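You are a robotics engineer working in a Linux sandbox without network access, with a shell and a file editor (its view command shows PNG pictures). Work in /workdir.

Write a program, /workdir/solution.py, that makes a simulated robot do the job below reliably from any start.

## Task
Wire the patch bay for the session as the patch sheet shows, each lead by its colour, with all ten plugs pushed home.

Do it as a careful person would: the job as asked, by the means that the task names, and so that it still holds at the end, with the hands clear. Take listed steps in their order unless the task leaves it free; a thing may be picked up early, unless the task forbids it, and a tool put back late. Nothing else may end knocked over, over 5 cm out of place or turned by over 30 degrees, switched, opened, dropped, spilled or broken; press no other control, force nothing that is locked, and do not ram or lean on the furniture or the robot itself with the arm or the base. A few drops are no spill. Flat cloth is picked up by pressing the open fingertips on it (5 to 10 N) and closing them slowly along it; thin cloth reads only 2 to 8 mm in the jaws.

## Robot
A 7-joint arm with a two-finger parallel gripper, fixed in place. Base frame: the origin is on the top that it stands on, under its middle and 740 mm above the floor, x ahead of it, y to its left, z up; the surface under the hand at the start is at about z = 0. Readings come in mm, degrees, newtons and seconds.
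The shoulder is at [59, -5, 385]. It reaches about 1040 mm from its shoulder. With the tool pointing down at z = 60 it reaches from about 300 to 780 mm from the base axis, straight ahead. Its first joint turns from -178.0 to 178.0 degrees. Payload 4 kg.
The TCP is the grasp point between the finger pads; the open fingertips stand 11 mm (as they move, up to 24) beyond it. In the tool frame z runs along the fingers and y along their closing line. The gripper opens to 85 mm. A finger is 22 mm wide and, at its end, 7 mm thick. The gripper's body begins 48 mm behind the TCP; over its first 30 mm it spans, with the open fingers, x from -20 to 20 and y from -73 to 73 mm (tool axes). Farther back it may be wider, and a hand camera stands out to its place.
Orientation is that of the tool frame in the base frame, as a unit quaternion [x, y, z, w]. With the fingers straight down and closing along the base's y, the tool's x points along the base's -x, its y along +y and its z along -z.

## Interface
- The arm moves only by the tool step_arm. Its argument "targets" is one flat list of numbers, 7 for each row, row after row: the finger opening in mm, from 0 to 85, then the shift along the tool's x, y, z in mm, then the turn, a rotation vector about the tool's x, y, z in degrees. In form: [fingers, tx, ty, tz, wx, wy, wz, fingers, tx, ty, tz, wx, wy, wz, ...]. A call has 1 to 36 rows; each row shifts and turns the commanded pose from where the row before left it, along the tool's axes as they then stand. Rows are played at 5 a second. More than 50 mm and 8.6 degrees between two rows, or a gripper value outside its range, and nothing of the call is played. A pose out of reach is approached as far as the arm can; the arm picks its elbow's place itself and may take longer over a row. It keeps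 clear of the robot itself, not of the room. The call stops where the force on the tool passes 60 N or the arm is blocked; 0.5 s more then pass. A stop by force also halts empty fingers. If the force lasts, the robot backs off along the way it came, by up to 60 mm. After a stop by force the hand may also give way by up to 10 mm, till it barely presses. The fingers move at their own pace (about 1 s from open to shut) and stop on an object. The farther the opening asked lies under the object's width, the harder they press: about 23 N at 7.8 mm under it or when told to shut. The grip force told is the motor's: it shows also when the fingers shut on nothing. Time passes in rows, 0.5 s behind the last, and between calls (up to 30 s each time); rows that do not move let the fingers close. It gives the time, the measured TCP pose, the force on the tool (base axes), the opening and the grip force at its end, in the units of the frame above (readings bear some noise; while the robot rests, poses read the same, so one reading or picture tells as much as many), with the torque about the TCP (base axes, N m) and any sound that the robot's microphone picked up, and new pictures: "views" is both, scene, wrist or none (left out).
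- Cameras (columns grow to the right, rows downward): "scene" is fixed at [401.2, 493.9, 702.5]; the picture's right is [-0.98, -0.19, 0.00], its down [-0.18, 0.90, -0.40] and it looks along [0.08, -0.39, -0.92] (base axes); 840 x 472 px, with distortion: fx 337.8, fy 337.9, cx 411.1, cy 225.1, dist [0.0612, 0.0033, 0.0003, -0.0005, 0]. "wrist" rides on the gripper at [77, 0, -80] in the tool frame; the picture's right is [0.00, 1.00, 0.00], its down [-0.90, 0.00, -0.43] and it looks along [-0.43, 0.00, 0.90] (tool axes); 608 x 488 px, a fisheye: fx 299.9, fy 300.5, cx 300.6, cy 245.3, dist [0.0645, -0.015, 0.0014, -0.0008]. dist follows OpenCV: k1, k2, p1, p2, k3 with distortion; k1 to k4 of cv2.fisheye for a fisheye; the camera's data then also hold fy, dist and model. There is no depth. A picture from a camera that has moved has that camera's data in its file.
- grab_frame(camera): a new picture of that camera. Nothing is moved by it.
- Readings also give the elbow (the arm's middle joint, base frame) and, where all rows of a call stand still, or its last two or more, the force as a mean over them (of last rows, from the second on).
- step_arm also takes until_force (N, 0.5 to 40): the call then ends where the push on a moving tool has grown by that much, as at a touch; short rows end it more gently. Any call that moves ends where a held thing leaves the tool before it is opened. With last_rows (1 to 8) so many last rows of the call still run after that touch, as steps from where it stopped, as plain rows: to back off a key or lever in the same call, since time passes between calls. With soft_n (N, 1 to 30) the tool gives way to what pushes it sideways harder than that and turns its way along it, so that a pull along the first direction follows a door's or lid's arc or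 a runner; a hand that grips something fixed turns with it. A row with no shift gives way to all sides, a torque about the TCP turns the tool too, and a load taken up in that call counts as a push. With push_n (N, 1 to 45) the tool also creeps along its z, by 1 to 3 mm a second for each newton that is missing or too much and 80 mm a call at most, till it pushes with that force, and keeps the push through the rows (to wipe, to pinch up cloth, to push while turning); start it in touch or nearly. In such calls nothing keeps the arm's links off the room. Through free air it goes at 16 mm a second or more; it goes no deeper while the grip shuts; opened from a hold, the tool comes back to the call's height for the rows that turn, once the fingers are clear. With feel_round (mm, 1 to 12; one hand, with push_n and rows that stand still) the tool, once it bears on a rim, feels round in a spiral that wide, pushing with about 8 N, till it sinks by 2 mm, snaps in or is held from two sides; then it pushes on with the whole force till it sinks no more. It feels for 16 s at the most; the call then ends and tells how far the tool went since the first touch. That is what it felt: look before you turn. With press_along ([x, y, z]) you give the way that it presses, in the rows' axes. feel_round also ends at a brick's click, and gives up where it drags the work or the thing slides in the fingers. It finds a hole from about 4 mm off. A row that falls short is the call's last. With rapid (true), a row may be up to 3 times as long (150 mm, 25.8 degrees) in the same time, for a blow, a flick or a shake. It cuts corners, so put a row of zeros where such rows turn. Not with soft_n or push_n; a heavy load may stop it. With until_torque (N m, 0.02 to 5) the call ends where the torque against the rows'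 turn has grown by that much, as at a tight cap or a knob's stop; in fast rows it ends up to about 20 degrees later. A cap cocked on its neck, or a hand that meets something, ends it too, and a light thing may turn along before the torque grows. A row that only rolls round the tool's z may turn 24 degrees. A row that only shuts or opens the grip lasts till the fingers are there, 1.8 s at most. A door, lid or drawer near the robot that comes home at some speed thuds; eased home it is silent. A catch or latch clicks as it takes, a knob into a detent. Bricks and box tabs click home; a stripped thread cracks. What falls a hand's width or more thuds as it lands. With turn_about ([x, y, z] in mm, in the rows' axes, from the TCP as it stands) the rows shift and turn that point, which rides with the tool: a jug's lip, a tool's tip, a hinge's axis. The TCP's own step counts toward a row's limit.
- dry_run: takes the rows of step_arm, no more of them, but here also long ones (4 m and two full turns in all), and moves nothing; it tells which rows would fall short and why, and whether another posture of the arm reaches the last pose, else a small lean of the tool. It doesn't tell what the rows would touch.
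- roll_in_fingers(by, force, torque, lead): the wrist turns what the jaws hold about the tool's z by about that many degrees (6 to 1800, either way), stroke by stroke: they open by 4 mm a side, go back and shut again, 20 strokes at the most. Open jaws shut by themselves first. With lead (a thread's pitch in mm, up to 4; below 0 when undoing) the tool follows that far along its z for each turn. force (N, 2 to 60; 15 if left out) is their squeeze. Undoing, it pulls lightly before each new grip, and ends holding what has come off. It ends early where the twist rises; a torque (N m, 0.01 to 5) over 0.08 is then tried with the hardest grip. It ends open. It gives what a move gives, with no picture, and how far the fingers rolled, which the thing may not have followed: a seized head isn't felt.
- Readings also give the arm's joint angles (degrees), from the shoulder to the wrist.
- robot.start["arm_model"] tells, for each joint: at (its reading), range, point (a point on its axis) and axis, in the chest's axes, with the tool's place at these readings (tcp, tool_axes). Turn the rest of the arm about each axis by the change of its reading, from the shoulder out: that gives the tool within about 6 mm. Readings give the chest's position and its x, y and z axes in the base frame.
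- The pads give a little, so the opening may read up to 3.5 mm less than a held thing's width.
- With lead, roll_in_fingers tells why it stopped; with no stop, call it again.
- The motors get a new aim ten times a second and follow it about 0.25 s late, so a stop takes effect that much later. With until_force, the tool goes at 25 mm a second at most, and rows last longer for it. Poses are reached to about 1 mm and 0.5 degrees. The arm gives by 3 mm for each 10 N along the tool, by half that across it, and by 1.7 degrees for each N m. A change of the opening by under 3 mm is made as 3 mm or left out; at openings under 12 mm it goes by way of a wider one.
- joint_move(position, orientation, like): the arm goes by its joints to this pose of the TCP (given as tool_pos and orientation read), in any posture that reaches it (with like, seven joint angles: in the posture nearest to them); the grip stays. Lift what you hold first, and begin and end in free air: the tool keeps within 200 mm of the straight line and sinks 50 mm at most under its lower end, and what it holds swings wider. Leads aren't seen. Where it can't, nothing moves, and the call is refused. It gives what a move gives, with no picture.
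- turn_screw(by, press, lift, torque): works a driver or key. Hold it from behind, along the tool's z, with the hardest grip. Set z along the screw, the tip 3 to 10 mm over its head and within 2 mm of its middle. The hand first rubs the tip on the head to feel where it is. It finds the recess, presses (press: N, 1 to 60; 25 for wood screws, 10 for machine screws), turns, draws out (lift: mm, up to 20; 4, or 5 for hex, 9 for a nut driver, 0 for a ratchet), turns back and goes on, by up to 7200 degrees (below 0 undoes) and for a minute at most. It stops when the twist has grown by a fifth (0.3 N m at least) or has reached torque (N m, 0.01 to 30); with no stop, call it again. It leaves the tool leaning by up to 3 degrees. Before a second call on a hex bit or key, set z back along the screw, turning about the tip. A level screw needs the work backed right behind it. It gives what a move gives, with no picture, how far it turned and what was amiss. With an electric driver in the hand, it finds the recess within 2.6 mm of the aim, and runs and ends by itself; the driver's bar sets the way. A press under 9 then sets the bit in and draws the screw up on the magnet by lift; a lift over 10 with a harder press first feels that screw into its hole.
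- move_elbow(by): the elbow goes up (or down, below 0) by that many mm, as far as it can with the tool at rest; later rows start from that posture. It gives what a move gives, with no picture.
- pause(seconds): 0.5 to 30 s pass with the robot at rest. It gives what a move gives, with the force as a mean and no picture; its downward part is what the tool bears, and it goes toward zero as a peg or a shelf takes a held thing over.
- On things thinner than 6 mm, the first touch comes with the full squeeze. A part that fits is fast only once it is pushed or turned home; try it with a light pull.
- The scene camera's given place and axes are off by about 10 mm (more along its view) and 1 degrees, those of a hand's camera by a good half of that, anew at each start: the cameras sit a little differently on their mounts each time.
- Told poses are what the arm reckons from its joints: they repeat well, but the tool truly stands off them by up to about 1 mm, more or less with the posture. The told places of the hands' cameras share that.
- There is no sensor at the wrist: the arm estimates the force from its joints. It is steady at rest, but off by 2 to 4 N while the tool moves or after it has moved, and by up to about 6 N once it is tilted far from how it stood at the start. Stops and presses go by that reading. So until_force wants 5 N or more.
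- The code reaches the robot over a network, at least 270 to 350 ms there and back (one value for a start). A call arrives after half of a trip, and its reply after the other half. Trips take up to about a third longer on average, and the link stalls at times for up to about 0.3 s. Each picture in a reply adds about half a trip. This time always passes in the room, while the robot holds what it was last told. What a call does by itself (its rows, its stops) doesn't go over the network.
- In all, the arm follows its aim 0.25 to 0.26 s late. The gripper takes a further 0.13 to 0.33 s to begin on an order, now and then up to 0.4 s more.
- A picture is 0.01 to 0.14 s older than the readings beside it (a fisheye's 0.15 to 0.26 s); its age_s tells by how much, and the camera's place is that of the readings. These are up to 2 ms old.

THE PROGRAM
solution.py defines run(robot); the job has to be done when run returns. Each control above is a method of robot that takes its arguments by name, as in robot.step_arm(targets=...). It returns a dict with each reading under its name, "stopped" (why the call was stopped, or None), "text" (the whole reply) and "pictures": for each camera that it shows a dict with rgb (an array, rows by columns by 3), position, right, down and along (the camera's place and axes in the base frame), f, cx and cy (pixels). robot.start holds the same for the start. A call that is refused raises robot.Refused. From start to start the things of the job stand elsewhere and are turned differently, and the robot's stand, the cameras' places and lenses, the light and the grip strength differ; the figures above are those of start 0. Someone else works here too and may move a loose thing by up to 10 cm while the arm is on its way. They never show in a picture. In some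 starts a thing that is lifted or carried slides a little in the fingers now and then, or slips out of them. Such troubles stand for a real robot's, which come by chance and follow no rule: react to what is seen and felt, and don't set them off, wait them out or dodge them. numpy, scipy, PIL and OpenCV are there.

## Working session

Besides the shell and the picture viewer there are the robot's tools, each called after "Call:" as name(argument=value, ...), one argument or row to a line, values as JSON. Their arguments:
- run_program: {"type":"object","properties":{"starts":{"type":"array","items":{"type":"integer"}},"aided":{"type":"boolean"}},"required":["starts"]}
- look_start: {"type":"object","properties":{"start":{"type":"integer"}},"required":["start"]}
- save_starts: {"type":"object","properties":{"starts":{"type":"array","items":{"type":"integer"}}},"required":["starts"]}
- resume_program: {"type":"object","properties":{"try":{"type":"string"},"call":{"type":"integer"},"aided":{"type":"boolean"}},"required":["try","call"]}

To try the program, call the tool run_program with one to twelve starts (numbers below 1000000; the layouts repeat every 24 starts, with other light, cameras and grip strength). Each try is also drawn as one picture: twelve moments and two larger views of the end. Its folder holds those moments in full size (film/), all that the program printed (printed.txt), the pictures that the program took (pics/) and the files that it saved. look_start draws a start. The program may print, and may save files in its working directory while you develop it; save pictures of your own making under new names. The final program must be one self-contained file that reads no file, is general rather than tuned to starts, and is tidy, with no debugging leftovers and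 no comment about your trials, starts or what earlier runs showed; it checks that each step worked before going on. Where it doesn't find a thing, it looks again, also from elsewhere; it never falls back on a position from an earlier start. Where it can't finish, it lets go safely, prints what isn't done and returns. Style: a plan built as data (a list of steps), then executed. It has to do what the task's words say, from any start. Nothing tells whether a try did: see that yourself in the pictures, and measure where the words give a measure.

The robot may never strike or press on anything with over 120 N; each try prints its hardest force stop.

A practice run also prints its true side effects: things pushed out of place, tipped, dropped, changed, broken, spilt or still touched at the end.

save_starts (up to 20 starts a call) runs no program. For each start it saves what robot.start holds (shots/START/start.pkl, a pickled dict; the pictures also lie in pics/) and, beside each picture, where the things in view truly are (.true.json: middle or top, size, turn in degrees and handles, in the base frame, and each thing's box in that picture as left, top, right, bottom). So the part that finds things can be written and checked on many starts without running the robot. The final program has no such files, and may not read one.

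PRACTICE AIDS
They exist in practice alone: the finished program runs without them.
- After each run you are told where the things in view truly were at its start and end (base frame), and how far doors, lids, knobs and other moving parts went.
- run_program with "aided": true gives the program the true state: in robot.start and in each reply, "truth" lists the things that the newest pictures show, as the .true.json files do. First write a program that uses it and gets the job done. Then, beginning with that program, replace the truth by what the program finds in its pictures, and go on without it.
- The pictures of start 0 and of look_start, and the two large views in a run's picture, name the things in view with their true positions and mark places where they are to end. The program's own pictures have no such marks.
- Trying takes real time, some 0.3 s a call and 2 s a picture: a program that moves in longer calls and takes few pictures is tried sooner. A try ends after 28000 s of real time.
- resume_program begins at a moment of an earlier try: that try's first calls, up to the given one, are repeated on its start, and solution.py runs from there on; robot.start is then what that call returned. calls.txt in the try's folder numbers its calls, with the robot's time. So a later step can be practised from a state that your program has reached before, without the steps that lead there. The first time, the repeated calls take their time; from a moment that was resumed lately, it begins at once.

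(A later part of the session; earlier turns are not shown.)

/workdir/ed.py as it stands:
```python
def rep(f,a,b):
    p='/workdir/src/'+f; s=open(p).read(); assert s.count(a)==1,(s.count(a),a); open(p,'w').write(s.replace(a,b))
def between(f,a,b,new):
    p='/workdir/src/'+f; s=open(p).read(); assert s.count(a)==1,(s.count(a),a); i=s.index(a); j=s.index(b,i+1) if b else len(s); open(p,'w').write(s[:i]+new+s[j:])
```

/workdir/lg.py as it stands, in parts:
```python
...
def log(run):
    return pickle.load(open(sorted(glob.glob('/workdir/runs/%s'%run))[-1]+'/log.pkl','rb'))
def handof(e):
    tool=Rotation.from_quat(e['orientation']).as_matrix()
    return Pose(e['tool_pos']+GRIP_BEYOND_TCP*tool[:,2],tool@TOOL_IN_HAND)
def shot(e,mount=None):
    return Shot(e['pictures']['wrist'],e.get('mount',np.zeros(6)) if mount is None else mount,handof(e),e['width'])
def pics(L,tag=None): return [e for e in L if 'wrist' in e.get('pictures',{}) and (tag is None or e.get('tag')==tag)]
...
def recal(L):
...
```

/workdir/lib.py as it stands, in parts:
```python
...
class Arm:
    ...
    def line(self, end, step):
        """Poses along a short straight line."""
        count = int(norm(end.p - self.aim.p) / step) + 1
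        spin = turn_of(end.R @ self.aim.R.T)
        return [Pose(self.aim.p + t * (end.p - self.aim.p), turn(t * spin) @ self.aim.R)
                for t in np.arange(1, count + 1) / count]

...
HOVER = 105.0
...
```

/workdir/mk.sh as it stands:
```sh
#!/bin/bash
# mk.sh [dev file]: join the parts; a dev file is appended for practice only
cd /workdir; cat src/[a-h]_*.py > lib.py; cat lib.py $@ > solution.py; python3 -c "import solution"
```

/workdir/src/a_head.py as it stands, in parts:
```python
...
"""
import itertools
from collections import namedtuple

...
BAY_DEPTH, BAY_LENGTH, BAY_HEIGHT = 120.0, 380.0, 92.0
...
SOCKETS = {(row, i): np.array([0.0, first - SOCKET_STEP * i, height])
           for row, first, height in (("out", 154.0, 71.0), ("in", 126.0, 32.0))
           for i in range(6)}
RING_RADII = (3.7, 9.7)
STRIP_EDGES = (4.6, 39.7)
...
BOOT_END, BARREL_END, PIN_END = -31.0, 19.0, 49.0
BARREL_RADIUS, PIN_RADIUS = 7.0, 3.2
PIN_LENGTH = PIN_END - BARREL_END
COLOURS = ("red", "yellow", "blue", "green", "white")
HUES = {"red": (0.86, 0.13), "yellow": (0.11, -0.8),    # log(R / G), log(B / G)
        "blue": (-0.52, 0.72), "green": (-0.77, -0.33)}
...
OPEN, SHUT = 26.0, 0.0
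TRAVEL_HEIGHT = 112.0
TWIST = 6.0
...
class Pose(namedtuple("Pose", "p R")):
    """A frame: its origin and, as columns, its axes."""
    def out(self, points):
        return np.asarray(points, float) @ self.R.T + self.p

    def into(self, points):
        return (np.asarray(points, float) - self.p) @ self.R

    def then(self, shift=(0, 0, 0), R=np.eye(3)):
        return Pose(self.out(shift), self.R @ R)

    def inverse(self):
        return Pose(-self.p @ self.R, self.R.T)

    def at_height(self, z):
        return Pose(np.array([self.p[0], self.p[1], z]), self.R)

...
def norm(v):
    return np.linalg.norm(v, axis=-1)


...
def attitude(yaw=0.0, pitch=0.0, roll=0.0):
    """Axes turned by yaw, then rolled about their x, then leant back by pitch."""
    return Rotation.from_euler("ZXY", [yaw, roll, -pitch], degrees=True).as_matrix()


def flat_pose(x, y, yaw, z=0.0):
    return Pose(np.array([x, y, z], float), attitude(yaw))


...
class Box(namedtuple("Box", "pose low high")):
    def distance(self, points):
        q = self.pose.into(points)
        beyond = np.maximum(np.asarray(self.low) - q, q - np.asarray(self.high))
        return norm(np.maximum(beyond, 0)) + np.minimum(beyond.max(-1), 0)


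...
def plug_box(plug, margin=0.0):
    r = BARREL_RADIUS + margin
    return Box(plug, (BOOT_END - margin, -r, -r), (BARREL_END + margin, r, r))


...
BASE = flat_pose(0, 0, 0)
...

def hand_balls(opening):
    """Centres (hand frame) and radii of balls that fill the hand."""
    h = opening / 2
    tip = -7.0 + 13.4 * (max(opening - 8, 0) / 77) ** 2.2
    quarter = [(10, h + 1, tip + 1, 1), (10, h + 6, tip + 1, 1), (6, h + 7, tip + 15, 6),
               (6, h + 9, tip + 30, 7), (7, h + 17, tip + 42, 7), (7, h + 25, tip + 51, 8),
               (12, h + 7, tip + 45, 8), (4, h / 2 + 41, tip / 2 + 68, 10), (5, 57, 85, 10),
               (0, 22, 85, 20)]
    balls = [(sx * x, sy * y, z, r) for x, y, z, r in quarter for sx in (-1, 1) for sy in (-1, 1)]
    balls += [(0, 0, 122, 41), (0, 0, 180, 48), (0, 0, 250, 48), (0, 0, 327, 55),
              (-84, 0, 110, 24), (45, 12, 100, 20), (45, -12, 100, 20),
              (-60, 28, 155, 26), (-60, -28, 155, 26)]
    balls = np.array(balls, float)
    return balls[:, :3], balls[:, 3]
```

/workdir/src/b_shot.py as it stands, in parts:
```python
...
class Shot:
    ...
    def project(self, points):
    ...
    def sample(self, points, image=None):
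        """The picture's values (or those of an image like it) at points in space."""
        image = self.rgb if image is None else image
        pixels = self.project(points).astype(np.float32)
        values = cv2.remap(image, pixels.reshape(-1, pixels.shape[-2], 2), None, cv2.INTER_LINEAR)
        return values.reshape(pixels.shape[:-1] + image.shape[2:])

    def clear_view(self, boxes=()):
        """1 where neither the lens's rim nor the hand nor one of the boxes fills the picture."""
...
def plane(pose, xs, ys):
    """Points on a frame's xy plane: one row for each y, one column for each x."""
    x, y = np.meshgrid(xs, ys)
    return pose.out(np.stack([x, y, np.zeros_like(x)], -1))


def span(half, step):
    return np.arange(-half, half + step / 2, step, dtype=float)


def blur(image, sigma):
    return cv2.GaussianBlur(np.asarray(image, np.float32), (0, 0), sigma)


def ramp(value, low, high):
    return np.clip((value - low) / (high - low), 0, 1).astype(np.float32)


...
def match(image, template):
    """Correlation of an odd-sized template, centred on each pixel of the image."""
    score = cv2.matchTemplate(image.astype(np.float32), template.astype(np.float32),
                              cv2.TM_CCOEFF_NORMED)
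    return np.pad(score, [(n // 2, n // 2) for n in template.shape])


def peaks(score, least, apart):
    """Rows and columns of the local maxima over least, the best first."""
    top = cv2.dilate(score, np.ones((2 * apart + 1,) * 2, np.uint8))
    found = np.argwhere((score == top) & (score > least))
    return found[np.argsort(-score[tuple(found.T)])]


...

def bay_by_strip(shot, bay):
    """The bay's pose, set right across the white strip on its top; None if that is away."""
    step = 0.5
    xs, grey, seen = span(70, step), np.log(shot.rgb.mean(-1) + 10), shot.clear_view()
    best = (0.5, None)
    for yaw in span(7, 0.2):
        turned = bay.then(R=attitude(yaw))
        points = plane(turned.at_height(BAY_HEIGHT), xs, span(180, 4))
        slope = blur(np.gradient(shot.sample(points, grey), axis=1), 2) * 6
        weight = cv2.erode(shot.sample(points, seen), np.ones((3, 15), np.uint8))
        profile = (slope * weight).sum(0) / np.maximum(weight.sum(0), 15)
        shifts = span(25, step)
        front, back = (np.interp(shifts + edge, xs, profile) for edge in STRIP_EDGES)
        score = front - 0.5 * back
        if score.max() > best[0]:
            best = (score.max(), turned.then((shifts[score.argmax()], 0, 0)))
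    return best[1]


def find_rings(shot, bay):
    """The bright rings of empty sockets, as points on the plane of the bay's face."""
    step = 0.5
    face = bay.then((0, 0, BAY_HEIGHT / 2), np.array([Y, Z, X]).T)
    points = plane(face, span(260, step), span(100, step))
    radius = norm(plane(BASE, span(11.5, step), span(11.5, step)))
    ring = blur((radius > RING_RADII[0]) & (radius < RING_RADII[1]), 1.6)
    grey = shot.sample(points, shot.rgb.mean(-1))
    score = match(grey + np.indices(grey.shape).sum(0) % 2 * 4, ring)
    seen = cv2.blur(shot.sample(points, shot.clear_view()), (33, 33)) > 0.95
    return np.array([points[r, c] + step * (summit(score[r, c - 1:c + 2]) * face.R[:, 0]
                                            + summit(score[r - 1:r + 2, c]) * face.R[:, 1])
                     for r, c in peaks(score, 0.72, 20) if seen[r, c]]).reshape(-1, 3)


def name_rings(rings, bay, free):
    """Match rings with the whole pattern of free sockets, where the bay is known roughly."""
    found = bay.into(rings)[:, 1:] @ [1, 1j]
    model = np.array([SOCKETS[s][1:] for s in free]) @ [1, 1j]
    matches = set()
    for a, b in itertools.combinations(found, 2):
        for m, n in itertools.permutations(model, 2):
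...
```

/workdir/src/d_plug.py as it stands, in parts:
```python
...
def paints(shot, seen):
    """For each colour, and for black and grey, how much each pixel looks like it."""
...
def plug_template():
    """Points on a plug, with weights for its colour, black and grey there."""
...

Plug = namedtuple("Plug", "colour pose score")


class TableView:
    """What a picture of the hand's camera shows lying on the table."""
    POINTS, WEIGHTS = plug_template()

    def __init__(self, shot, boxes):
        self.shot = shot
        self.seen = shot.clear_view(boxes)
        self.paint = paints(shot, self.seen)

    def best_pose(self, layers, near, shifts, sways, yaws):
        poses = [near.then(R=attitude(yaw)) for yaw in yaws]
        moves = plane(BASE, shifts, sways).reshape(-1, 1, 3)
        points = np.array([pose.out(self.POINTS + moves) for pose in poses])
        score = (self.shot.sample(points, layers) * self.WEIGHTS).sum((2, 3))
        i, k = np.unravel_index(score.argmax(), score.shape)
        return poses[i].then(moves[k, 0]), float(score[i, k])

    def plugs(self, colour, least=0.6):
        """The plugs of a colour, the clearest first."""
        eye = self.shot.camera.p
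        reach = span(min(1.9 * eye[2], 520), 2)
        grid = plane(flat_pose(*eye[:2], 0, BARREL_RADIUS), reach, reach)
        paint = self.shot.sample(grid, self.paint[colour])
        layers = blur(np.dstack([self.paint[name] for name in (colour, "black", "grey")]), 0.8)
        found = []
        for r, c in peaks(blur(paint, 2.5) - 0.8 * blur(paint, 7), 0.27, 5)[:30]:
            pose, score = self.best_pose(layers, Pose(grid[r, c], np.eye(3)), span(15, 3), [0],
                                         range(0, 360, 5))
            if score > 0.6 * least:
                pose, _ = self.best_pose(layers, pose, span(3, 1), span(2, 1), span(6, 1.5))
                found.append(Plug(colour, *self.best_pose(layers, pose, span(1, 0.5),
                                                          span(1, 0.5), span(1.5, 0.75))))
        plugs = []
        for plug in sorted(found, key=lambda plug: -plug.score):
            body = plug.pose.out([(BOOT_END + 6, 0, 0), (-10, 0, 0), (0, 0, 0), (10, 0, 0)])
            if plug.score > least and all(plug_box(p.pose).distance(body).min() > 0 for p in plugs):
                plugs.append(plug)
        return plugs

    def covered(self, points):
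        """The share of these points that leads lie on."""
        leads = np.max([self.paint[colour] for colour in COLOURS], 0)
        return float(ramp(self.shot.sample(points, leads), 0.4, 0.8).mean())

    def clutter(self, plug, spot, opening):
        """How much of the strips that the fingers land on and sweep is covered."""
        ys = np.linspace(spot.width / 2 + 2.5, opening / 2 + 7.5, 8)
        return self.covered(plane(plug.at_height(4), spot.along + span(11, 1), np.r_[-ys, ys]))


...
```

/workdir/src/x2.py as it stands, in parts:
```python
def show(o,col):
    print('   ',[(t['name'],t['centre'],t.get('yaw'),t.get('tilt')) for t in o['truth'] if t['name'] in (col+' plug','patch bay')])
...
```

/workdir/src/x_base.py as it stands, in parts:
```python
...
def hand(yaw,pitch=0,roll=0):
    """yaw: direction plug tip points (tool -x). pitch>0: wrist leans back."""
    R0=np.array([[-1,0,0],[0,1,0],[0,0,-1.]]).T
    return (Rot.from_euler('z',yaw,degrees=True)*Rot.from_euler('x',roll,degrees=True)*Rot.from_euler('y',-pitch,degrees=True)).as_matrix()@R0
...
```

```bash
cd /workdir && python3 - <<'E'
from ed import *
rep('a_head.py','import itertools\n','import functools\nimport itertools\n')
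rep('a_head.py','def hand_balls(','@functools.lru_cache(None)\ndef hand_balls(')
rep('a_head.py','TRAVEL_HEIGHT = 112.0','TRAVEL_HEIGHT, HOVER = 125.0, 105.0')
rep('a_head.py','BARREL_RADIUS, PIN_RADIUS = 7.0, 3.2','BARREL_RADIUS, PIN_RADIUS, CABLE_RADIUS = 7.0, 3.2, 2.5')
rep('a_head.py','''    def at_height(''','''    def seen_from(self, frame):
        return frame.inverse().then(*self)

    def at_height(''')
between('b_shot.py','def bay_by_strip(','def find_rings(','''def bay_by_strip(shot, bay):
    """The bay's pose, set right by the white strip on its top; None if that is away."""
    step = 0.5
    xs, grey, seen = span(70, step), np.log(shot.rgb.mean(-1) + 10), shot.clear_view()
    best, found = 0.5, None
    for yaw in span(7, 0.2):
        turned = bay.then(R=attitude(yaw))
        points = plane(turned.at_height(BAY_HEIGHT), xs, span(180, 4))
        slope = blur(np.gradient(shot.sample(points, grey), axis=1), 2) * 6
        weight = cv2.erode(shot.sample(points, seen), np.ones((3, 15), np.uint8))
        profile = (slope * weight).sum(0) / np.maximum(weight.sum(0), 15)
        shifts = span(25, step)
        front, back = (np.interp(shifts + edge, xs, profile) for edge in STRIP_EDGES)
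        score = front - 0.5 * back
        if score.max() > best:
            best, found = score.max(), turned.then((shifts[score.argmax()], 0, 0))
    if found is None:
        return None
    ys, shifts = span(320, 2), span(120, 2)
    points = plane(found.at_height(BAY_HEIGHT), np.add.outer(STRIP_EDGES, (-3, 3)).ravel(), ys)
    is_strip = ramp(shot.sample(points, grey) @ (-1, 1, 1, -1), 0.3, 1.0) - 0.5
    is_strip *= shot.sample(points, seen).min(1)
    score = (abs(ys - shifts[:, None]) < BAY_LENGTH / 2 - 2) @ is_strip
    moved = score.max() > score[len(shifts) // 2] + 4
    return found.then(shifts[np.argmax(score - 0.01 * abs(shifts))] * Y) if moved else found


def face_plane(bay, middle, half_width, half_height, step):
    face = bay.then(middle, np.array([Y, Z, X]).T)
    return plane(face, span(half_width, step), span(half_height, step))


def ring_template(half, step):
    radius = norm(plane(BASE, span(half, step), span(half, step)))
    return blur((radius > RING_RADII[0]) & (radius < RING_RADII[1]), 0.8 / step)


def find_hole(shot, bay, socket):
    """How far a socket's hole is from its place on the face; None if it doesn't show."""
    points = face_plane(bay, SOCKETS[socket], 18, 12, 0.25)
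    score = match(shot.sample(points, shot.rgb.mean(-1)), ring_template(7.5, 0.25))
    found = peaks(score, 0.7, 20)
    return bay.into(points[tuple(found[0])]) - SOCKETS[socket] if len(found) else None


''')
rep('b_shot.py','''    face = bay.then((0, 0, BAY_HEIGHT / 2), np.array([Y, Z, X]).T)
    points = plane(face, span(260, step), span(100, step))
    radius = norm(plane(BASE, span(11.5, step), span(11.5, step)))
    ring = blur((radius > RING_RADII[0]) & (radius < RING_RADII[1]), 1.6)
    grey = shot.sample(points, shot.rgb.mean(-1))
    score = match(grey + np.indices(grey.shape).sum(0) % 2 * 4, ring)
''','''    points = face_plane(bay, BAY_HEIGHT / 2 * Z, 260, 100, step)
    score = match(shot.sample(points, shot.rgb.mean(-1)), ring_template(11.5, step))
''')
rep('b_shot.py','* face.R[:, 0]','* bay.R[:, 1]'); rep('b_shot.py','* face.R[:, 1])','* Z)')
rep('b_shot.py','''    score = cv2.matchTemplate(image.astype(np.float32), template''','''    grain = np.indices(image.shape).sum(0) % 2 * 4    # keeps plain areas from scoring
    score = cv2.matchTemplate((image + grain).astype(np.float32), template''')

between('d_plug.py','Plug = namedtuple',None,'''class TableView:
    """What a picture of the hand's camera shows lying on the table."""
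    POINTS, WEIGHTS = plug_template()

    def __init__(self, shot, boxes):
        self.shot = shot
        self.seen = shot.clear_view(boxes)
        self.paint = paints(shot, self.seen)
        self.leads = ramp(np.max([self.paint[colour] for colour in COLOURS], 0), 0.4, 0.8)
        self.layers = {colour: blur(np.dstack([self.paint[n] for n in (colour, "black", "grey")]), 0.8)
                       for colour in COLOURS}

    def best_pose(self, colour, near, shifts, sways, yaws):
        """The likeliest pose of a plug near a given one, after its score."""
        poses = [near.then(R=attitude(yaw)) for yaw in yaws]
        moves = plane(BASE, shifts, sways).reshape(-1, 1, 3)
        points = np.array([pose.out(self.POINTS + moves) for pose in poses])
        score = (self.shot.sample(points, self.layers[colour]) * self.WEIGHTS).sum((2, 3))
        i, k = np.unravel_index(score.argmax(), score.shape)
        return float(score[i, k]), poses[i].then(moves[k, 0])

    def plugs(self, colour, least=0.6):
        """The poses of the plugs of a colour, the clearest first."""
        eye = self.shot.camera.p
        reach = span(min(1.9 * eye[2], 520), 2)
        grid = plane(flat_pose(*eye[:2], 0, BARREL_RADIUS), reach, reach)
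        paint = self.shot.sample(grid, self.paint[colour])
        found = []
        for r, c in peaks(blur(paint, 2.5) - 0.8 * blur(paint, 7), 0.27, 5)[:30]:
            score, pose = self.best_pose(colour, Pose(grid[r, c], np.eye(3)), span(15, 3), [0],
                                         range(0, 360, 5))
            if score > 0.6 * least:
                _, pose = self.best_pose(colour, pose, span(3, 1), span(2, 1), span(6, 1.5))
                found.append(self.best_pose(colour, pose, span(1, 0.5), span(1, 0.5), span(1.5, 0.75)))
        plugs = []
        for score, pose in sorted(found, key=lambda f: -f[0]):
            body = pose.out(np.outer((BOOT_END + 6, -10, 0, 10), X))
            if score > least and all(plug_box(p).distance(body).min() > 0 for p in plugs):
                plugs.append(pose)
        return plugs

    def cable(self, colour, plug, step=6.0):
        """Poses along a plug's cable, from its boot on, each facing the plug."""
        at, poses = plug.then(BOOT_END * X).at_height(CABLE_RADIUS), []
        ridge, bends = blur(self.paint[colour], 1.5), span(36, 3)
        for _ in range(26):
            ways = [at.then(R=attitude(bend)) for bend in bends]
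            ahead = np.array([way.out(np.outer(range(3, 19, 2), -X)) for way in ways])
            score = self.shot.sample(ahead, ridge).mean(1) - 0.002 * abs(bends)
            if score.max() < 0.25:
                break
            at = ways[score.argmax()].then(-step * X)
            poses.append(at)
        return poses

    def covered(self, pose, xs, ys):
        """The share of a patch of table that leads lie on."""
        return float(self.shot.sample(plane(pose.at_height(4), xs, ys), self.leads).mean())

    def overlaps(self, lying):
        """Pairs of colours of which the first lies on the second and so cuts it in pieces."""
        masks, pieces = {}, {}
        for colour in COLOURS:
            mask = (self.paint[colour] > 0.3).astype(np.uint8)
            for plug in lying.get(colour, []):
                ends = self.shot.project(plug.out(np.outer((BOOT_END - 4, PIN_END), X)))
                cv2.line(mask, *map(tuple, ends.astype(int).tolist()), 1, 4)
            _, labels, stats, _ = cv2.connectedComponentsWithStats(mask)
            pieces[colour] = labels * (stats[:, cv2.CC_STAT_AREA] > 40)[labels]
            masks[colour] = cv2.dilate(np.uint8(pieces[colour] > 0), np.ones((7, 7), np.uint8)) > 0
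        touched = {(a, b): np.count_nonzero(np.unique(pieces[b][masks[a]]))
                   for a, b in itertools.permutations(COLOURS, 2)}
        return {(a, b) for a, b in touched if touched[a, b] > touched[b, a]}


def slipped(held, slide, pivot):
    """A plug's pose in the hand after it slid along itself and tipped up about the pads."""
    middle = held.into(np.zeros(3)) * X
    return held.then(middle, attitude(0, pivot)).then(slide * X - middle)


def measure_slip(shot, colour, held):
    """How a held plug has slid and pivoted, from three of its rims; None if they don't show."""
    angles = np.radians(np.linspace(-55, 55, 12))
    rims = np.array([np.c_[np.full(12, x), r * np.sin(angles), r * np.cos(angles)] for x, r in
                     ((BOOT_END, CABLE_RADIUS), (-BARREL_END, 4.5), (BARREL_END, BARREL_RADIUS))])
    rgb = np.log(blur(shot.rgb, 0.7) + 10)
    if colour in HUES:
        pure = np.array(HUES[colour])
        paint = ramp((rgb[..., ::2] - rgb[..., 1:2]) @ pure / (pure @ pure), 0.2, 1.0)
    else:
        paint = np.log(blur(shot.rgb.min(-1), 0.7) + 60) * 1.5
    slope = np.gradient(blur(paint, 1), axis=0)

    def best(slides, pivots):
        slips = list(itertools.product(slides, pivots))
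        points = shot.hand.out([slipped(held, *slip).out(rims) for slip in slips])
        score = np.sqrt(np.maximum(shot.sample(points, slope).mean(2) * (-1, 1, -1), 0))
        k = score.sum(1).argmax()
        return np.array(slips[k]), score[k].min()

    slip, _ = best(span(9, 0.5), span(20, 1))
    slip, score = best(slip[0] + span(0.6, 0.1), slip[1] + span(1.2, 0.2))
    measure_slip.score = score
    return slip if score > 0.2 else None


''')
E
./mk.sh; cat > t12.py <<'E'
from lg import *
np.set_printoptions(precision=2,suppress=True,linewidth=200)
D={};H_=[]
for s in (0,4,9,14):
    L=log('013_start%d'%s); bay,m,f=recal(L)
    for n,e in enumerate(L):
        if e.get('tag') in ('grip','high','standoff') and e['width']>12:
            h=handof(e); H=Pose(*e['held']); c=e['step'][0]
            T=[x for x in e['truth'] if x['name'].endswith('plug') and norm(h.into(x['centre'])-[14,0,0])<15]
            sl=measure_slip(shot(e,m),c,H)
            if sl is None: print(s,n,c,measure_slip.score); continue
            D.setdefault((e['tag'],c),[]).append([*(sl-[h.then(*H).into(T[0]['centre'])[0]-9,T[0]['tilt']-90]),measure_slip.score])
            if e['tag']=='standoff': H_.append(find_hole(shot(e,m),bay,e['step'][1]))
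for k in sorted(D): v=np.array(D[k]); print(k,v.mean(0),v.min(0),v.max(0))
print(*H_)
for s in (0,4,9):
    L=log('013_start%d'%s); bay,m,f=recal(L); sh=shot(pics(L)[2],m)
    print([b and bay.into(b.p)[:2].round(1).tolist() for b in [bay_by_strip(sh,bay.then((10,d,0),attitude(2))) for d in (0,8,20,56,-90)]])
E
python3 t12.py
```

```text
9 161 green 0.0
('grip', 'blue') [ 0.05 -0.55  0.38] [-1.01 -1.    0.32] [1.52 0.2  0.41]
('grip', 'green') [-0.23 -1.2   0.42] [-0.51 -1.6   0.39] [ 0.24 -0.8   0.44]
('grip', 'red') [-0.26  1.37  0.44] [-1.33 -0.8   0.39] [ 0.42 10.2   0.48]
('grip', 'white') [0.75 0.3  0.33] [-0.08 -0.2   0.22] [1.67 0.8  0.42]
('grip', 'yellow') [-0.03 -0.25  0.43] [-0.98 -0.6   0.36] [ 0.69 -0.    0.48]
('high', 'blue') [ 0.17 -0.15  0.4 ] [-0.24 -1.2   0.37] [0.86 0.4  0.44]
('high', 'green') [-0.1  -0.15  0.45] [-1.18 -0.6   0.44] [0.81 1.   0.46]
('high', 'red') [0.37 1.77 0.45] [-0.29 -0.2   0.42] [1.   9.8  0.48]
('high', 'white') [0.53 0.45 0.45] [-0.35 -0.2   0.36] [1.91 1.   0.51]
('high', 'yellow') [-0.25 -0.5   0.45] [-1.02 -1.2   0.37] [ 0.26 -0.    0.47]
('standoff', 'blue') [0.42 0.06 0.41] [-0.02 -0.8   0.39] [0.93 0.8  0.44]
('standoff', 'green') [0.24 0.15 0.45] [-0.51 -0.6   0.43] [0.72 0.6  0.46]
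('standoff', 'red') [0.48 0.24 0.46] [-0.69 -0.4   0.44] [1.41 1.2  0.47]
('standoff', 'white') [0.28 0.6  0.5 ] [-0.56  0.2   0.46] [1.31 1.   0.53]
('standoff', 'yellow') [-0.29 -0.17  0.46] [-0.79 -0.8   0.41] [0.59 0.2  0.48]
[-0.    0.25  0.25] [ 0.   -0.    0.25] [-0. -0.  0.] None [-0.    0.5  -0.25] [-0.   0.   0.5] [0.   0.25 0.  ] [-0.    0.   -0.25] [0.   0.25 0.  ] [ 0.   -0.   -0.25] [ 0.    0.25 -0.25] [-0.    0.   -0.25] [-0.    0.   -0.25] [-0.  0.  0.] [ 0.    0.25 -0.25] [ 0.   0.  -0.5] [0.   0.25 0.  ] [-0.   -0.   -0.25] [0.   1.   0.25] [-0.   -0.   -0.25] [-0.   0.  -0.5] [ 0.    0.25 -0.25] None [-0.   0.5 -1. ] [-0.  0. -0.] [ 0.   0.  -0.5] None [0.   0.25 0.25] [-0.    0.25 -0.75]
[[-1.0, -0.0], [-1.0, 8.0], [-1.0, -0.0], [-1.0, -0.0], [-1.0, -0.0]]
[[-1.0, 0.0], [-1.0, 8.0], [-1.0, 2.0], [-1.0, 2.0], [-1.0, -0.0]]
[[-1.0, 0.0], [-1.0, 8.0], [-1.0, 0.0], [-1.0, -0.0], [-1.3, -0.0]]
```

```bash
cd /workdir && ls && ls src && cat src/a_head.py src/b_shot.py
```

```text
cam.py
cl.py
ed.py
ld.py
lg.py
lib.py
mk.sh
pics
runs
sh.py
shots
sl.py
solution.py
src
start0
t1.py
t10.py
t11.py
t12.py
t2.py
t3.py
t4.py
t5.py
t6.py
t7.py
t8.py
t9.py
v
a_head.py
b_shot.py
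c_sheet.py
d_plug.py
e_arm.py
f_grasp.py
g_job.py
x1.py
x2.py
x3.py
x4.py
x_base.py
x_log.py
"""Wire a patch bay as its patch sheet shows.

The hand camera is calibrated on the bay's sockets, and the wiring is read from the
sheet's diagram. Then each plug is found, gripped by its barrel, and twisted into its
socket till it snaps home. Lengths are in mm, angles in degrees, forces in newtons.
"""
import functools
import itertools
from collections import namedtuple

import cv2
import numpy as np
from scipy.optimize import least_squares
from scipy.spatial.transform import Rotation

X, Y, Z = np.eye(3)

# The bay's frame: origin under the middle of its face, x into it, y to the left, z up.
BAY_DEPTH, BAY_LENGTH, BAY_HEIGHT = 120.0, 380.0, 92.0
SOCKET_STEP = 56.0
SOCKETS = {(row, i): np.array([0.0, first - SOCKET_STEP * i, height])
           for row, first, height in (("out", 154.0, 71.0), ("in", 126.0, 32.0))
           for i in range(6)}
RING_RADII = (3.7, 9.7)
STRIP_EDGES = (4.6, 39.7)

# The sheet's frame is like the bay's. Its diagram has a dot for each socket.
SHEET_DOTS = {(row, i): np.array([back, first - 60.9 * i, height])
              for row, back, first, height in (("out", 45.2, 167.0, 210.9), ("in", 24.5, 136.6, 174.9))
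              for i in range(6)}
DOT_TINTS = {"red": (0.1, -0.9, -0.9), "yellow": (0.25, 0.05, -0.9), "blue": (-1.0, -0.6, 0.05),
             "green": (-0.9, -0.15, -0.7), "white": (0.2, 0.2, 0.2), None: (-1.0, -1.0, -1.0)}

# A plug along its axis, from the middle of its barrel.
BOOT_END, BARREL_END, PIN_END = -31.0, 19.0, 49.0
BARREL_RADIUS, PIN_RADIUS, CABLE_RADIUS = 7.0, 3.2, 2.5
PIN_LENGTH = PIN_END - BARREL_END
COLOURS = ("red", "yellow", "blue", "green", "white")
HUES = {"red": (0.86, 0.13), "yellow": (0.11, -0.8),    # log(R / G), log(B / G)
        "blue": (-0.52, 0.72), "green": (-0.77, -0.33)}

# The hand's frame: origin where a plug's axis lies between the pads, x away from the
# camera (where a held plug points), y along the closing line, z towards the wrist.
GRIP_BEYOND_TCP = 17.4
TOOL_IN_HAND = np.diag([-1.0, 1.0, -1.0])
SHOULDER = np.array([60.0, 0.0, 385.0])
UPPER_ARM, FOREARM, HAND_LENGTH = 420.8, 314.3, 327.0
WRIST_REACH = (275.0, 726.0)
OPEN, SHUT = 26.0, 0.0
TRAVEL_HEIGHT, HOVER = 125.0, 105.0
TWIST = 6.0
GIVE = np.array([0.0, 0.09, -0.21])          # what offsets the arm's give, for each newton of push
GIVE_TURN = np.array([0.0, -0.09, -0.02])


class Trouble(Exception):
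    """A step did not work out."""


# ---------------------------------------------------------------- geometry

class Pose(namedtuple("Pose", "p R")):
    """A frame: its origin and, as columns, its axes."""

    def out(self, points):
        return np.asarray(points, float) @ self.R.T + self.p

    def into(self, points):
        return (np.asarray(points, float) - self.p) @ self.R

    def then(self, shift=(0, 0, 0), R=np.eye(3)):
        return Pose(self.out(shift), self.R @ R)

    def inverse(self):
        return Pose(-self.p @ self.R, self.R.T)

    def seen_from(self, frame):
        return frame.inverse().then(*self)

    def at_height(self, z):
        return Pose(np.array([self.p[0], self.p[1], z]), self.R)

    @property
    def yaw(self):
        return bearing(self.R[:, 0])


def norm(v):
    return np.linalg.norm(v, axis=-1)


def unit(v):
    return v / np.maximum(norm(v), 1e-9)[..., None]


def bearing(v):
    return float(np.degrees(np.arctan2(v[1], v[0])))


def wrap(angle):
    return (angle + 180.0) % 360.0 - 180.0


def turn(vector):
    return Rotation.from_rotvec(vector, degrees=True).as_matrix()


def turn_of(R):
    return Rotation.from_matrix(R).as_rotvec(degrees=True)


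def attitude(yaw=0.0, pitch=0.0, roll=0.0):
    """Axes turned by yaw, then rolled about their x, then leant back by pitch."""
    return Rotation.from_euler("ZXY", [yaw, roll, -pitch], degrees=True).as_matrix()


def flat_pose(x, y, yaw, z=0.0):
    return Pose(np.array([x, y, z], float), attitude(yaw))


def lean(up):
    """The least turn that takes z to up."""
    axis = np.cross(Z, up)
    return turn(unit(axis) * np.degrees(np.arctan2(norm(axis), up[2])))


def corners(low, high):
    return np.array(list(itertools.product(*zip(low, high))), float)


class Box(namedtuple("Box", "pose low high")):
    def distance(self, points):
        q = self.pose.into(points)
        beyond = np.maximum(np.asarray(self.low) - q, q - np.asarray(self.high))
        return norm(np.maximum(beyond, 0)) + np.minimum(beyond.max(-1), 0)


def bay_box(bay):
    return Box(bay, (0, -BAY_LENGTH / 2, 0), (BAY_DEPTH, BAY_LENGTH / 2, BAY_HEIGHT))


def plug_box(plug, margin=0.0):
    r = BARREL_RADIUS + margin
    return Box(plug, (BOOT_END - margin, -r, -r), (BARREL_END + margin, r, r))


def seat(bay, socket, depth=PIN_LENGTH):
    """The pose of a plug whose tip is that deep in a socket."""
    return bay.then(SOCKETS[socket] + (depth - PIN_END) * X)


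def sheet_boxes(sheet):
    """The leaning sheet and its stand, as steps."""
    return [Box(sheet, (-82 + 19 * k, -214, 0), (125, 214, 34 * (k + 1))) for k in range(8)]


BASE = flat_pose(0, 0, 0)
ROBOT_BOXES = [Box(BASE, (-80, -120, 62), (124, 238, 104)),    # mounting plate
               Box(BASE, (-98, -60, 0), (98, 60, 70)),         # pedestal
               Box(BASE, (-70, -98, 0), (70, 98, 70)),
               Box(BASE, (10, -50, 100), (110, 50, 440)),      # the arm's column
               Box(BASE, (-80, 145, 100), (0, 225, 1000))]     # mast


@functools.lru_cache(None)
def hand_balls(opening):
    """Centres (hand frame) and radii of balls that fill the hand."""
    h = opening / 2
    tip = -7.0 + 13.4 * (max(opening - 8, 0) / 77) ** 2.2
    quarter = [(10, h + 1, tip + 1, 1), (10, h + 6, tip + 1, 1), (6, h + 7, tip + 15, 6),
               (6, h + 9, tip + 30, 7), (7, h + 17, tip + 42, 7), (7, h + 25, tip + 51, 8),
               (12, h + 7, tip + 45, 8), (4, h / 2 + 41, tip / 2 + 68, 10), (5, 57, 85, 10),
               (0, 22, 85, 20)]
    balls = [(sx * x, sy * y, z, r) for x, y, z, r in quarter for sx in (-1, 1) for sy in (-1, 1)]
    balls += [(0, 0, 122, 41), (0, 0, 180, 48), (0, 0, 250, 48), (0, 0, 327, 55),
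              (-84, 0, 110, 24), (45, 12, 100, 20), (45, -12, 100, 20),
              (-60, 28, 155, 26), (-60, -28, 155, 26)]
    balls = np.array(balls, float)
    return balls[:, :3], balls[:, 3]


# ---------------------------------------------------------------- pictures

class Shot:
    """A picture with its camera. mount is the camera's shift and turn on its mount."""

    def __init__(self, picture, mount=np.zeros(6), hand=None, opening=OPEN):
        self.rgb = np.asarray(picture["rgb"], np.float32)
        u, _, v = np.linalg.svd(np.array([picture[k] for k in ("right", "down", "along")]).T)
        self.told = Pose(np.array(picture["position"], float), u @ v)
        self.focal = np.array([picture["f"], picture.get("fy", picture["f"])])
        self.centre = np.array([picture["cx"], picture["cy"]])
        self.dist = np.r_[picture.get("dist", []), np.zeros(5)]
        self.fisheye = picture.get("model") == "fisheye"
        self.hand, self.opening = hand, opening
        self.remount(mount)

    def remount(self, mount):
        self.camera = self.told.then(mount[:3], turn(mount[3:]))

    def project(self, points):
        q = self.camera.into(points)
        k = self.dist
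        if self.fisheye:
            r = np.maximum(norm(q[..., :2]), 1e-9)
            t = np.minimum(np.arctan2(r, q[..., 2]), 1.6)
            xy = q[..., :2] * (t * np.polyval([*k[3::-1], 1], t * t) / r)[..., None]
        else:
            a, b = np.moveaxis(np.clip(q[..., :2] / np.maximum(q[..., 2:], 1e-3), -4, 4), -1, 0)
            r2 = a * a + b * b
            gain = np.polyval([k[4], k[1], k[0], 1], r2)
            xy = np.stack([a * gain + 2 * k[2] * a * b + k[3] * (r2 + 2 * a * a),
                           b * gain + 2 * k[3] * a * b + k[2] * (r2 + 2 * b * b)], -1)
        return xy * self.focal + self.centre

    def sample(self, points, image=None):
        """The picture's values (or those of an image like it) at points in space."""
        image = self.rgb if image is None else image
        pixels = self.project(points).astype(np.float32)
        values = cv2.remap(image, pixels.reshape(-1, pixels.shape[-2], 2), None, cv2.INTER_LINEAR)
        return values.reshape(pixels.shape[:-1] + image.shape[2:])

    def clear_view(self, boxes=()):
        """1 where neither the lens's rim nor the hand nor one of the boxes fills the picture."""
        rows, columns = self.rgb.shape[:2]
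        mask = np.full((rows, columns), not self.fisheye, np.float32)
        if self.fisheye:
            cv2.circle(mask, tuple(self.centre.astype(int)), int(1.09 * self.focal[0]), 1, -1)
        if self.hand is not None:
            h = self.opening / 2
            parts = [((-12, h - 0.5, -8), (12, h + 8, 32)), ((-13, h, 2), (13, h + 14, 32)),
                     ((-15, h, 24), (15, h + 19, 60)), ((-15, h, 35), (15, h + 34, 60)),
                     ((-15, h, 50), (15, h + 48, 80)), ((-20, -65, 64), (20, 65, 90))]
            flipped = self.hand.then(R=attitude(180))
            boxes = [*boxes, *(Box(side, *part) for part in parts for side in (self.hand, flipped))]
        for box in boxes:
            lattice = np.stack(np.meshgrid(*np.linspace(box.low, box.high, 6).T), -1)
            pixels = self.project(box.pose.out(lattice.reshape(-1, 3)))
            cv2.fillConvexPoly(mask, cv2.convexHull(np.round(pixels).astype(np.int32)), 0)
        return mask


def plane(pose, xs, ys):
    """Points on a frame's xy plane: one row for each y, one column for each x."""
    x, y = np.meshgrid(xs, ys)
    return pose.out(np.stack([x, y, np.zeros_like(x)], -1))


def span(half, step):
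    return np.arange(-half, half + step / 2, step, dtype=float)


def blur(image, sigma):
    return cv2.GaussianBlur(np.asarray(image, np.float32), (0, 0), sigma)


def ramp(value, low, high):
    return np.clip((value - low) / (high - low), 0, 1).astype(np.float32)


def correlation(a, b):
    return float(unit(a - a.mean()) @ unit(b - b.mean()))


def match(image, template):
    """Correlation of an odd-sized template, centred on each pixel of the image."""
    grain = np.indices(image.shape).sum(0) % 2 * 4    # keeps plain areas from scoring
    score = cv2.matchTemplate((image + grain).astype(np.float32), template.astype(np.float32),
                              cv2.TM_CCOEFF_NORMED)
    return np.pad(score, [(n // 2, n // 2) for n in template.shape])


def peaks(score, least, apart):
    """Rows and columns of the local maxima over least, the best first."""
    top = cv2.dilate(score, np.ones((2 * apart + 1,) * 2, np.uint8))
    found = np.argwhere((score == top) & (score > least))
    return found[np.argsort(-score[tuple(found.T)])]


def summit(three):
    """Where the parabola through three values peaks, from the middle one."""
    a, b, c = three
    return float(np.clip(0.5 * (a - c) / min(a - 2 * b + c, -1e-9), -1, 1))


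def robust_fit(cost, start, scale):
    """Least squares, in which misfits far over scale count for little."""
    def shifted(v):
        return cost(start + v - 1)

    plain = least_squares(shifted, np.ones(len(start))).x
    return start + least_squares(shifted, plain, loss="soft_l1", f_scale=scale).x - 1


# ---------------------------------------------------------------- finding the bay

def bay_top_shade(x, y):
    """Brightness of the bay's top: a white strip in front, a title on the dark rest."""
    return np.where(x < 36, 1.0, np.where((abs(x - 76) < 11) & (abs(y) < 79), 0.55, 0.0))


def bay_likeness(shot, bay):
    """How well a picture agrees with a dark box at this pose on a lighter table."""
    lid = bay.then((BAY_DEPTH / 2, 0, BAY_HEIGHT))
    points = plane(lid, span(100, 5), span(230, 5))
    eye, q = bay.into(shot.camera.p), bay.into(points)
    box = bay_box(bay)
    with np.errstate(divide="ignore", invalid="ignore"):
        hits = (np.array([box.low, box.high])[:, None, None] - eye) / (q - eye)
    on_box = hits.min(0).max(-1) < hits.max(0).min(-1)
    on_top = box.distance(points) < 0.1
    model = np.where(on_top, bay_top_shade(q[..., 0], q[..., 1]), np.where(on_box, -0.2, 0.75))
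    rgb = shot.sample(points)
    seen = rgb.sum(-1) > 3
    dark = seen & on_top & (abs(q[..., 0] - 78) < 30) & (abs(q[..., 1]) < 150)
    if seen.mean() < 0.7 or dark.sum() < 300:
        return 0.0
    rgb = np.log(blur(rgb, 1) + 10)
    grey, blueness, model = rgb.mean(-1), rgb[..., 2] - rgb[..., 0], blur(model, 1)
    return np.mean([correlation(model[seen], grey[seen]), correlation(model[dark], grey[dark]),
                    correlation(on_box[seen], blueness[seen])])


def bay_guesses(shot):
    """Rough poses of the bay from its top, as (likeness, pose)."""
    step = 6.0
    points = plane(flat_pose(450, 0, 0, BAY_HEIGHT), span(660, step), span(840, step))
    grey = np.log(shot.sample(points, blur(shot.rgb.mean(-1), 1)) + 10)
    guesses = []
    for yaw in range(0, 360, 4):
        q = flat_pose(0, 0, yaw).into(plane(BASE, span(204, step), span(204, step)))
        inside = ((abs(q[..., 0]) < BAY_DEPTH / 2) & (abs(q[..., 1]) < BAY_LENGTH / 2)) * 1.0
        shade = bay_top_shade(q[..., 0] + BAY_DEPTH / 2, q[..., 1])
        weight = inside / inside.sum()
        shade -= (shade * weight).sum()
        spread = cv2.filter2D(grey * grey, -1, weight) - cv2.filter2D(grey, -1, weight) ** 2
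        score = cv2.filter2D(grey, -1, shade * weight) / np.sqrt(
            (spread + 0.01) * (shade * shade * weight).sum(), dtype=np.float32)
        for r, c in peaks(score, 0.45, 4)[:10]:
            guesses.append(flat_pose(*points[r, c, :2], yaw).then((-BAY_DEPTH / 2, 0, 0)))
    return sorted(((bay_likeness(shot, g), g) for g in guesses), key=lambda g: -g[0])


def bay_by_strip(shot, bay):
    """The bay's pose, set right by the white strip on its top; None if that is away."""
    step = 0.5
    xs, grey, seen = span(70, step), np.log(shot.rgb.mean(-1) + 10), shot.clear_view()
    best, found = 0.5, None
    for yaw in span(7, 0.2):
        turned = bay.then(R=attitude(yaw))
        points = plane(turned.at_height(BAY_HEIGHT), xs, span(180, 4))
        slope = blur(np.gradient(shot.sample(points, grey), axis=1), 2) * 6
        weight = cv2.erode(shot.sample(points, seen), np.ones((3, 15), np.uint8))
        profile = (slope * weight).sum(0) / np.maximum(weight.sum(0), 15)
        shifts = span(25, step)
        front, back = (np.interp(shifts + edge, xs, profile) for edge in STRIP_EDGES)
        score = front - 0.5 * back
        if score.max() > best:
            best, found = score.max(), turned.then((shifts[score.argmax()], 0, 0))
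    if found is None:
        return None
    ys, shifts = span(320, 2), span(120, 2)
    points = plane(found.at_height(BAY_HEIGHT), np.add.outer(STRIP_EDGES, (-3, 3)).ravel(), ys)
    is_strip = ramp(shot.sample(points, grey) @ (-1, 1, 1, -1), 0.3, 1.0) - 0.5
    is_strip *= shot.sample(points, seen).min(1)
    score = (abs(ys - shifts[:, None]) < BAY_LENGTH / 2 - 2) @ is_strip
    moved = score.max() > score[len(shifts) // 2] + 4
    return found.then(shifts[np.argmax(score - 0.01 * abs(shifts))] * Y) if moved else found


def face_plane(bay, middle, half_width, half_height, step):
    face = bay.then(middle, np.array([Y, Z, X]).T)
    return plane(face, span(half_width, step), span(half_height, step))


def ring_template(half, step):
    radius = norm(plane(BASE, span(half, step), span(half, step)))
    return blur((radius > RING_RADII[0]) & (radius < RING_RADII[1]), 0.8 / step)


def find_hole(shot, bay, socket):
    """How far a socket's hole is from its place on the face; None if it doesn't show."""
    points = face_plane(bay, SOCKETS[socket], 18, 12, 0.25)
    score = match(shot.sample(points, shot.rgb.mean(-1)), ring_template(7.5, 0.25))
    found = peaks(score, 0.7, 20)
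    return bay.into(points[tuple(found[0])]) - SOCKETS[socket] if len(found) else None


def find_rings(shot, bay):
    """The bright rings of empty sockets, as points on the plane of the bay's face."""
    step = 0.5
    points = face_plane(bay, BAY_HEIGHT / 2 * Z, 260, 100, step)
    score = match(shot.sample(points, shot.rgb.mean(-1)), ring_template(11.5, step))
    seen = cv2.blur(shot.sample(points, shot.clear_view()), (33, 33)) > 0.95
    return np.array([points[r, c] + step * (summit(score[r, c - 1:c + 2]) * bay.R[:, 1]
                                            + summit(score[r - 1:r + 2, c]) * Z)
                     for r, c in peaks(score, 0.72, 20) if seen[r, c]]).reshape(-1, 3)


def name_rings(rings, bay, free):
    """Match rings with the whole pattern of free sockets, where the bay is known roughly."""
    found = bay.into(rings)[:, 1:] @ [1, 1j]
    model = np.array([SOCKETS[s][1:] for s in free]) @ [1, 1j]
    matches = set()
    for a, b in itertools.combinations(found, 2):
        for m, n in itertools.permutations(model, 2):
            gain = (b - a) / (n - m)
            if abs(gain - 1) < 0.25 and abs(a - m) < 120:
                miss = abs((a + gain * (model - m))[:, None] - found)
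                matches.add(tuple((s, int(row.argmin())) for s, row in zip(free, miss)
                                  if row.min() < 9))
    best = max(matches, key=len, default=())
    if any(len(other) == len(best) and not set(other) & set(best) for other in matches):
        return {}
    return {s: rings[i] for s, i in best}


def near_rings(rings, bay, free, within):
    """Match rings with the free sockets that are expected right there."""
    named = {}
    for s in free:
        miss = norm(rings - bay.out(SOCKETS[s]))
        if len(rings) and miss.min() < within:
            named[s] = rings[miss.argmin()]
    return named


def sighting(shot, named):
    """Named rings as (shot, their places on the bay, their pixels)."""
    return shot, np.array([SOCKETS[s] for s in named]), shot.project(list(named.values()))


def fit_bay(sightings, bay, mount=None):
    """Fit the bay's pose, and the mount if given: pose, mount and typical misfit in pixels."""
    def moved(v):
        return bay.then((*v[:2], 0), attitude(v[2]))

    def misfit(v):
        if mount is not None:
            for shot, _, _ in sightings:
                shot.remount(v[3:])
        return np.concatenate([(shot.project(moved(v).out(places)) - pixels).ravel()
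                               for shot, places, pixels in sightings])

    def cost(v):
        return np.r_[misfit(v), 0.01 * v[:3], 0.02 * v[3:6], 0.2 * v[6:]]

    v = robust_fit(cost, np.zeros(3) if mount is None else np.r_[0, 0, 0, mount], 0.6)
    return moved(v), v[3:], float(np.percentile(abs(misfit(v)), 80))
```

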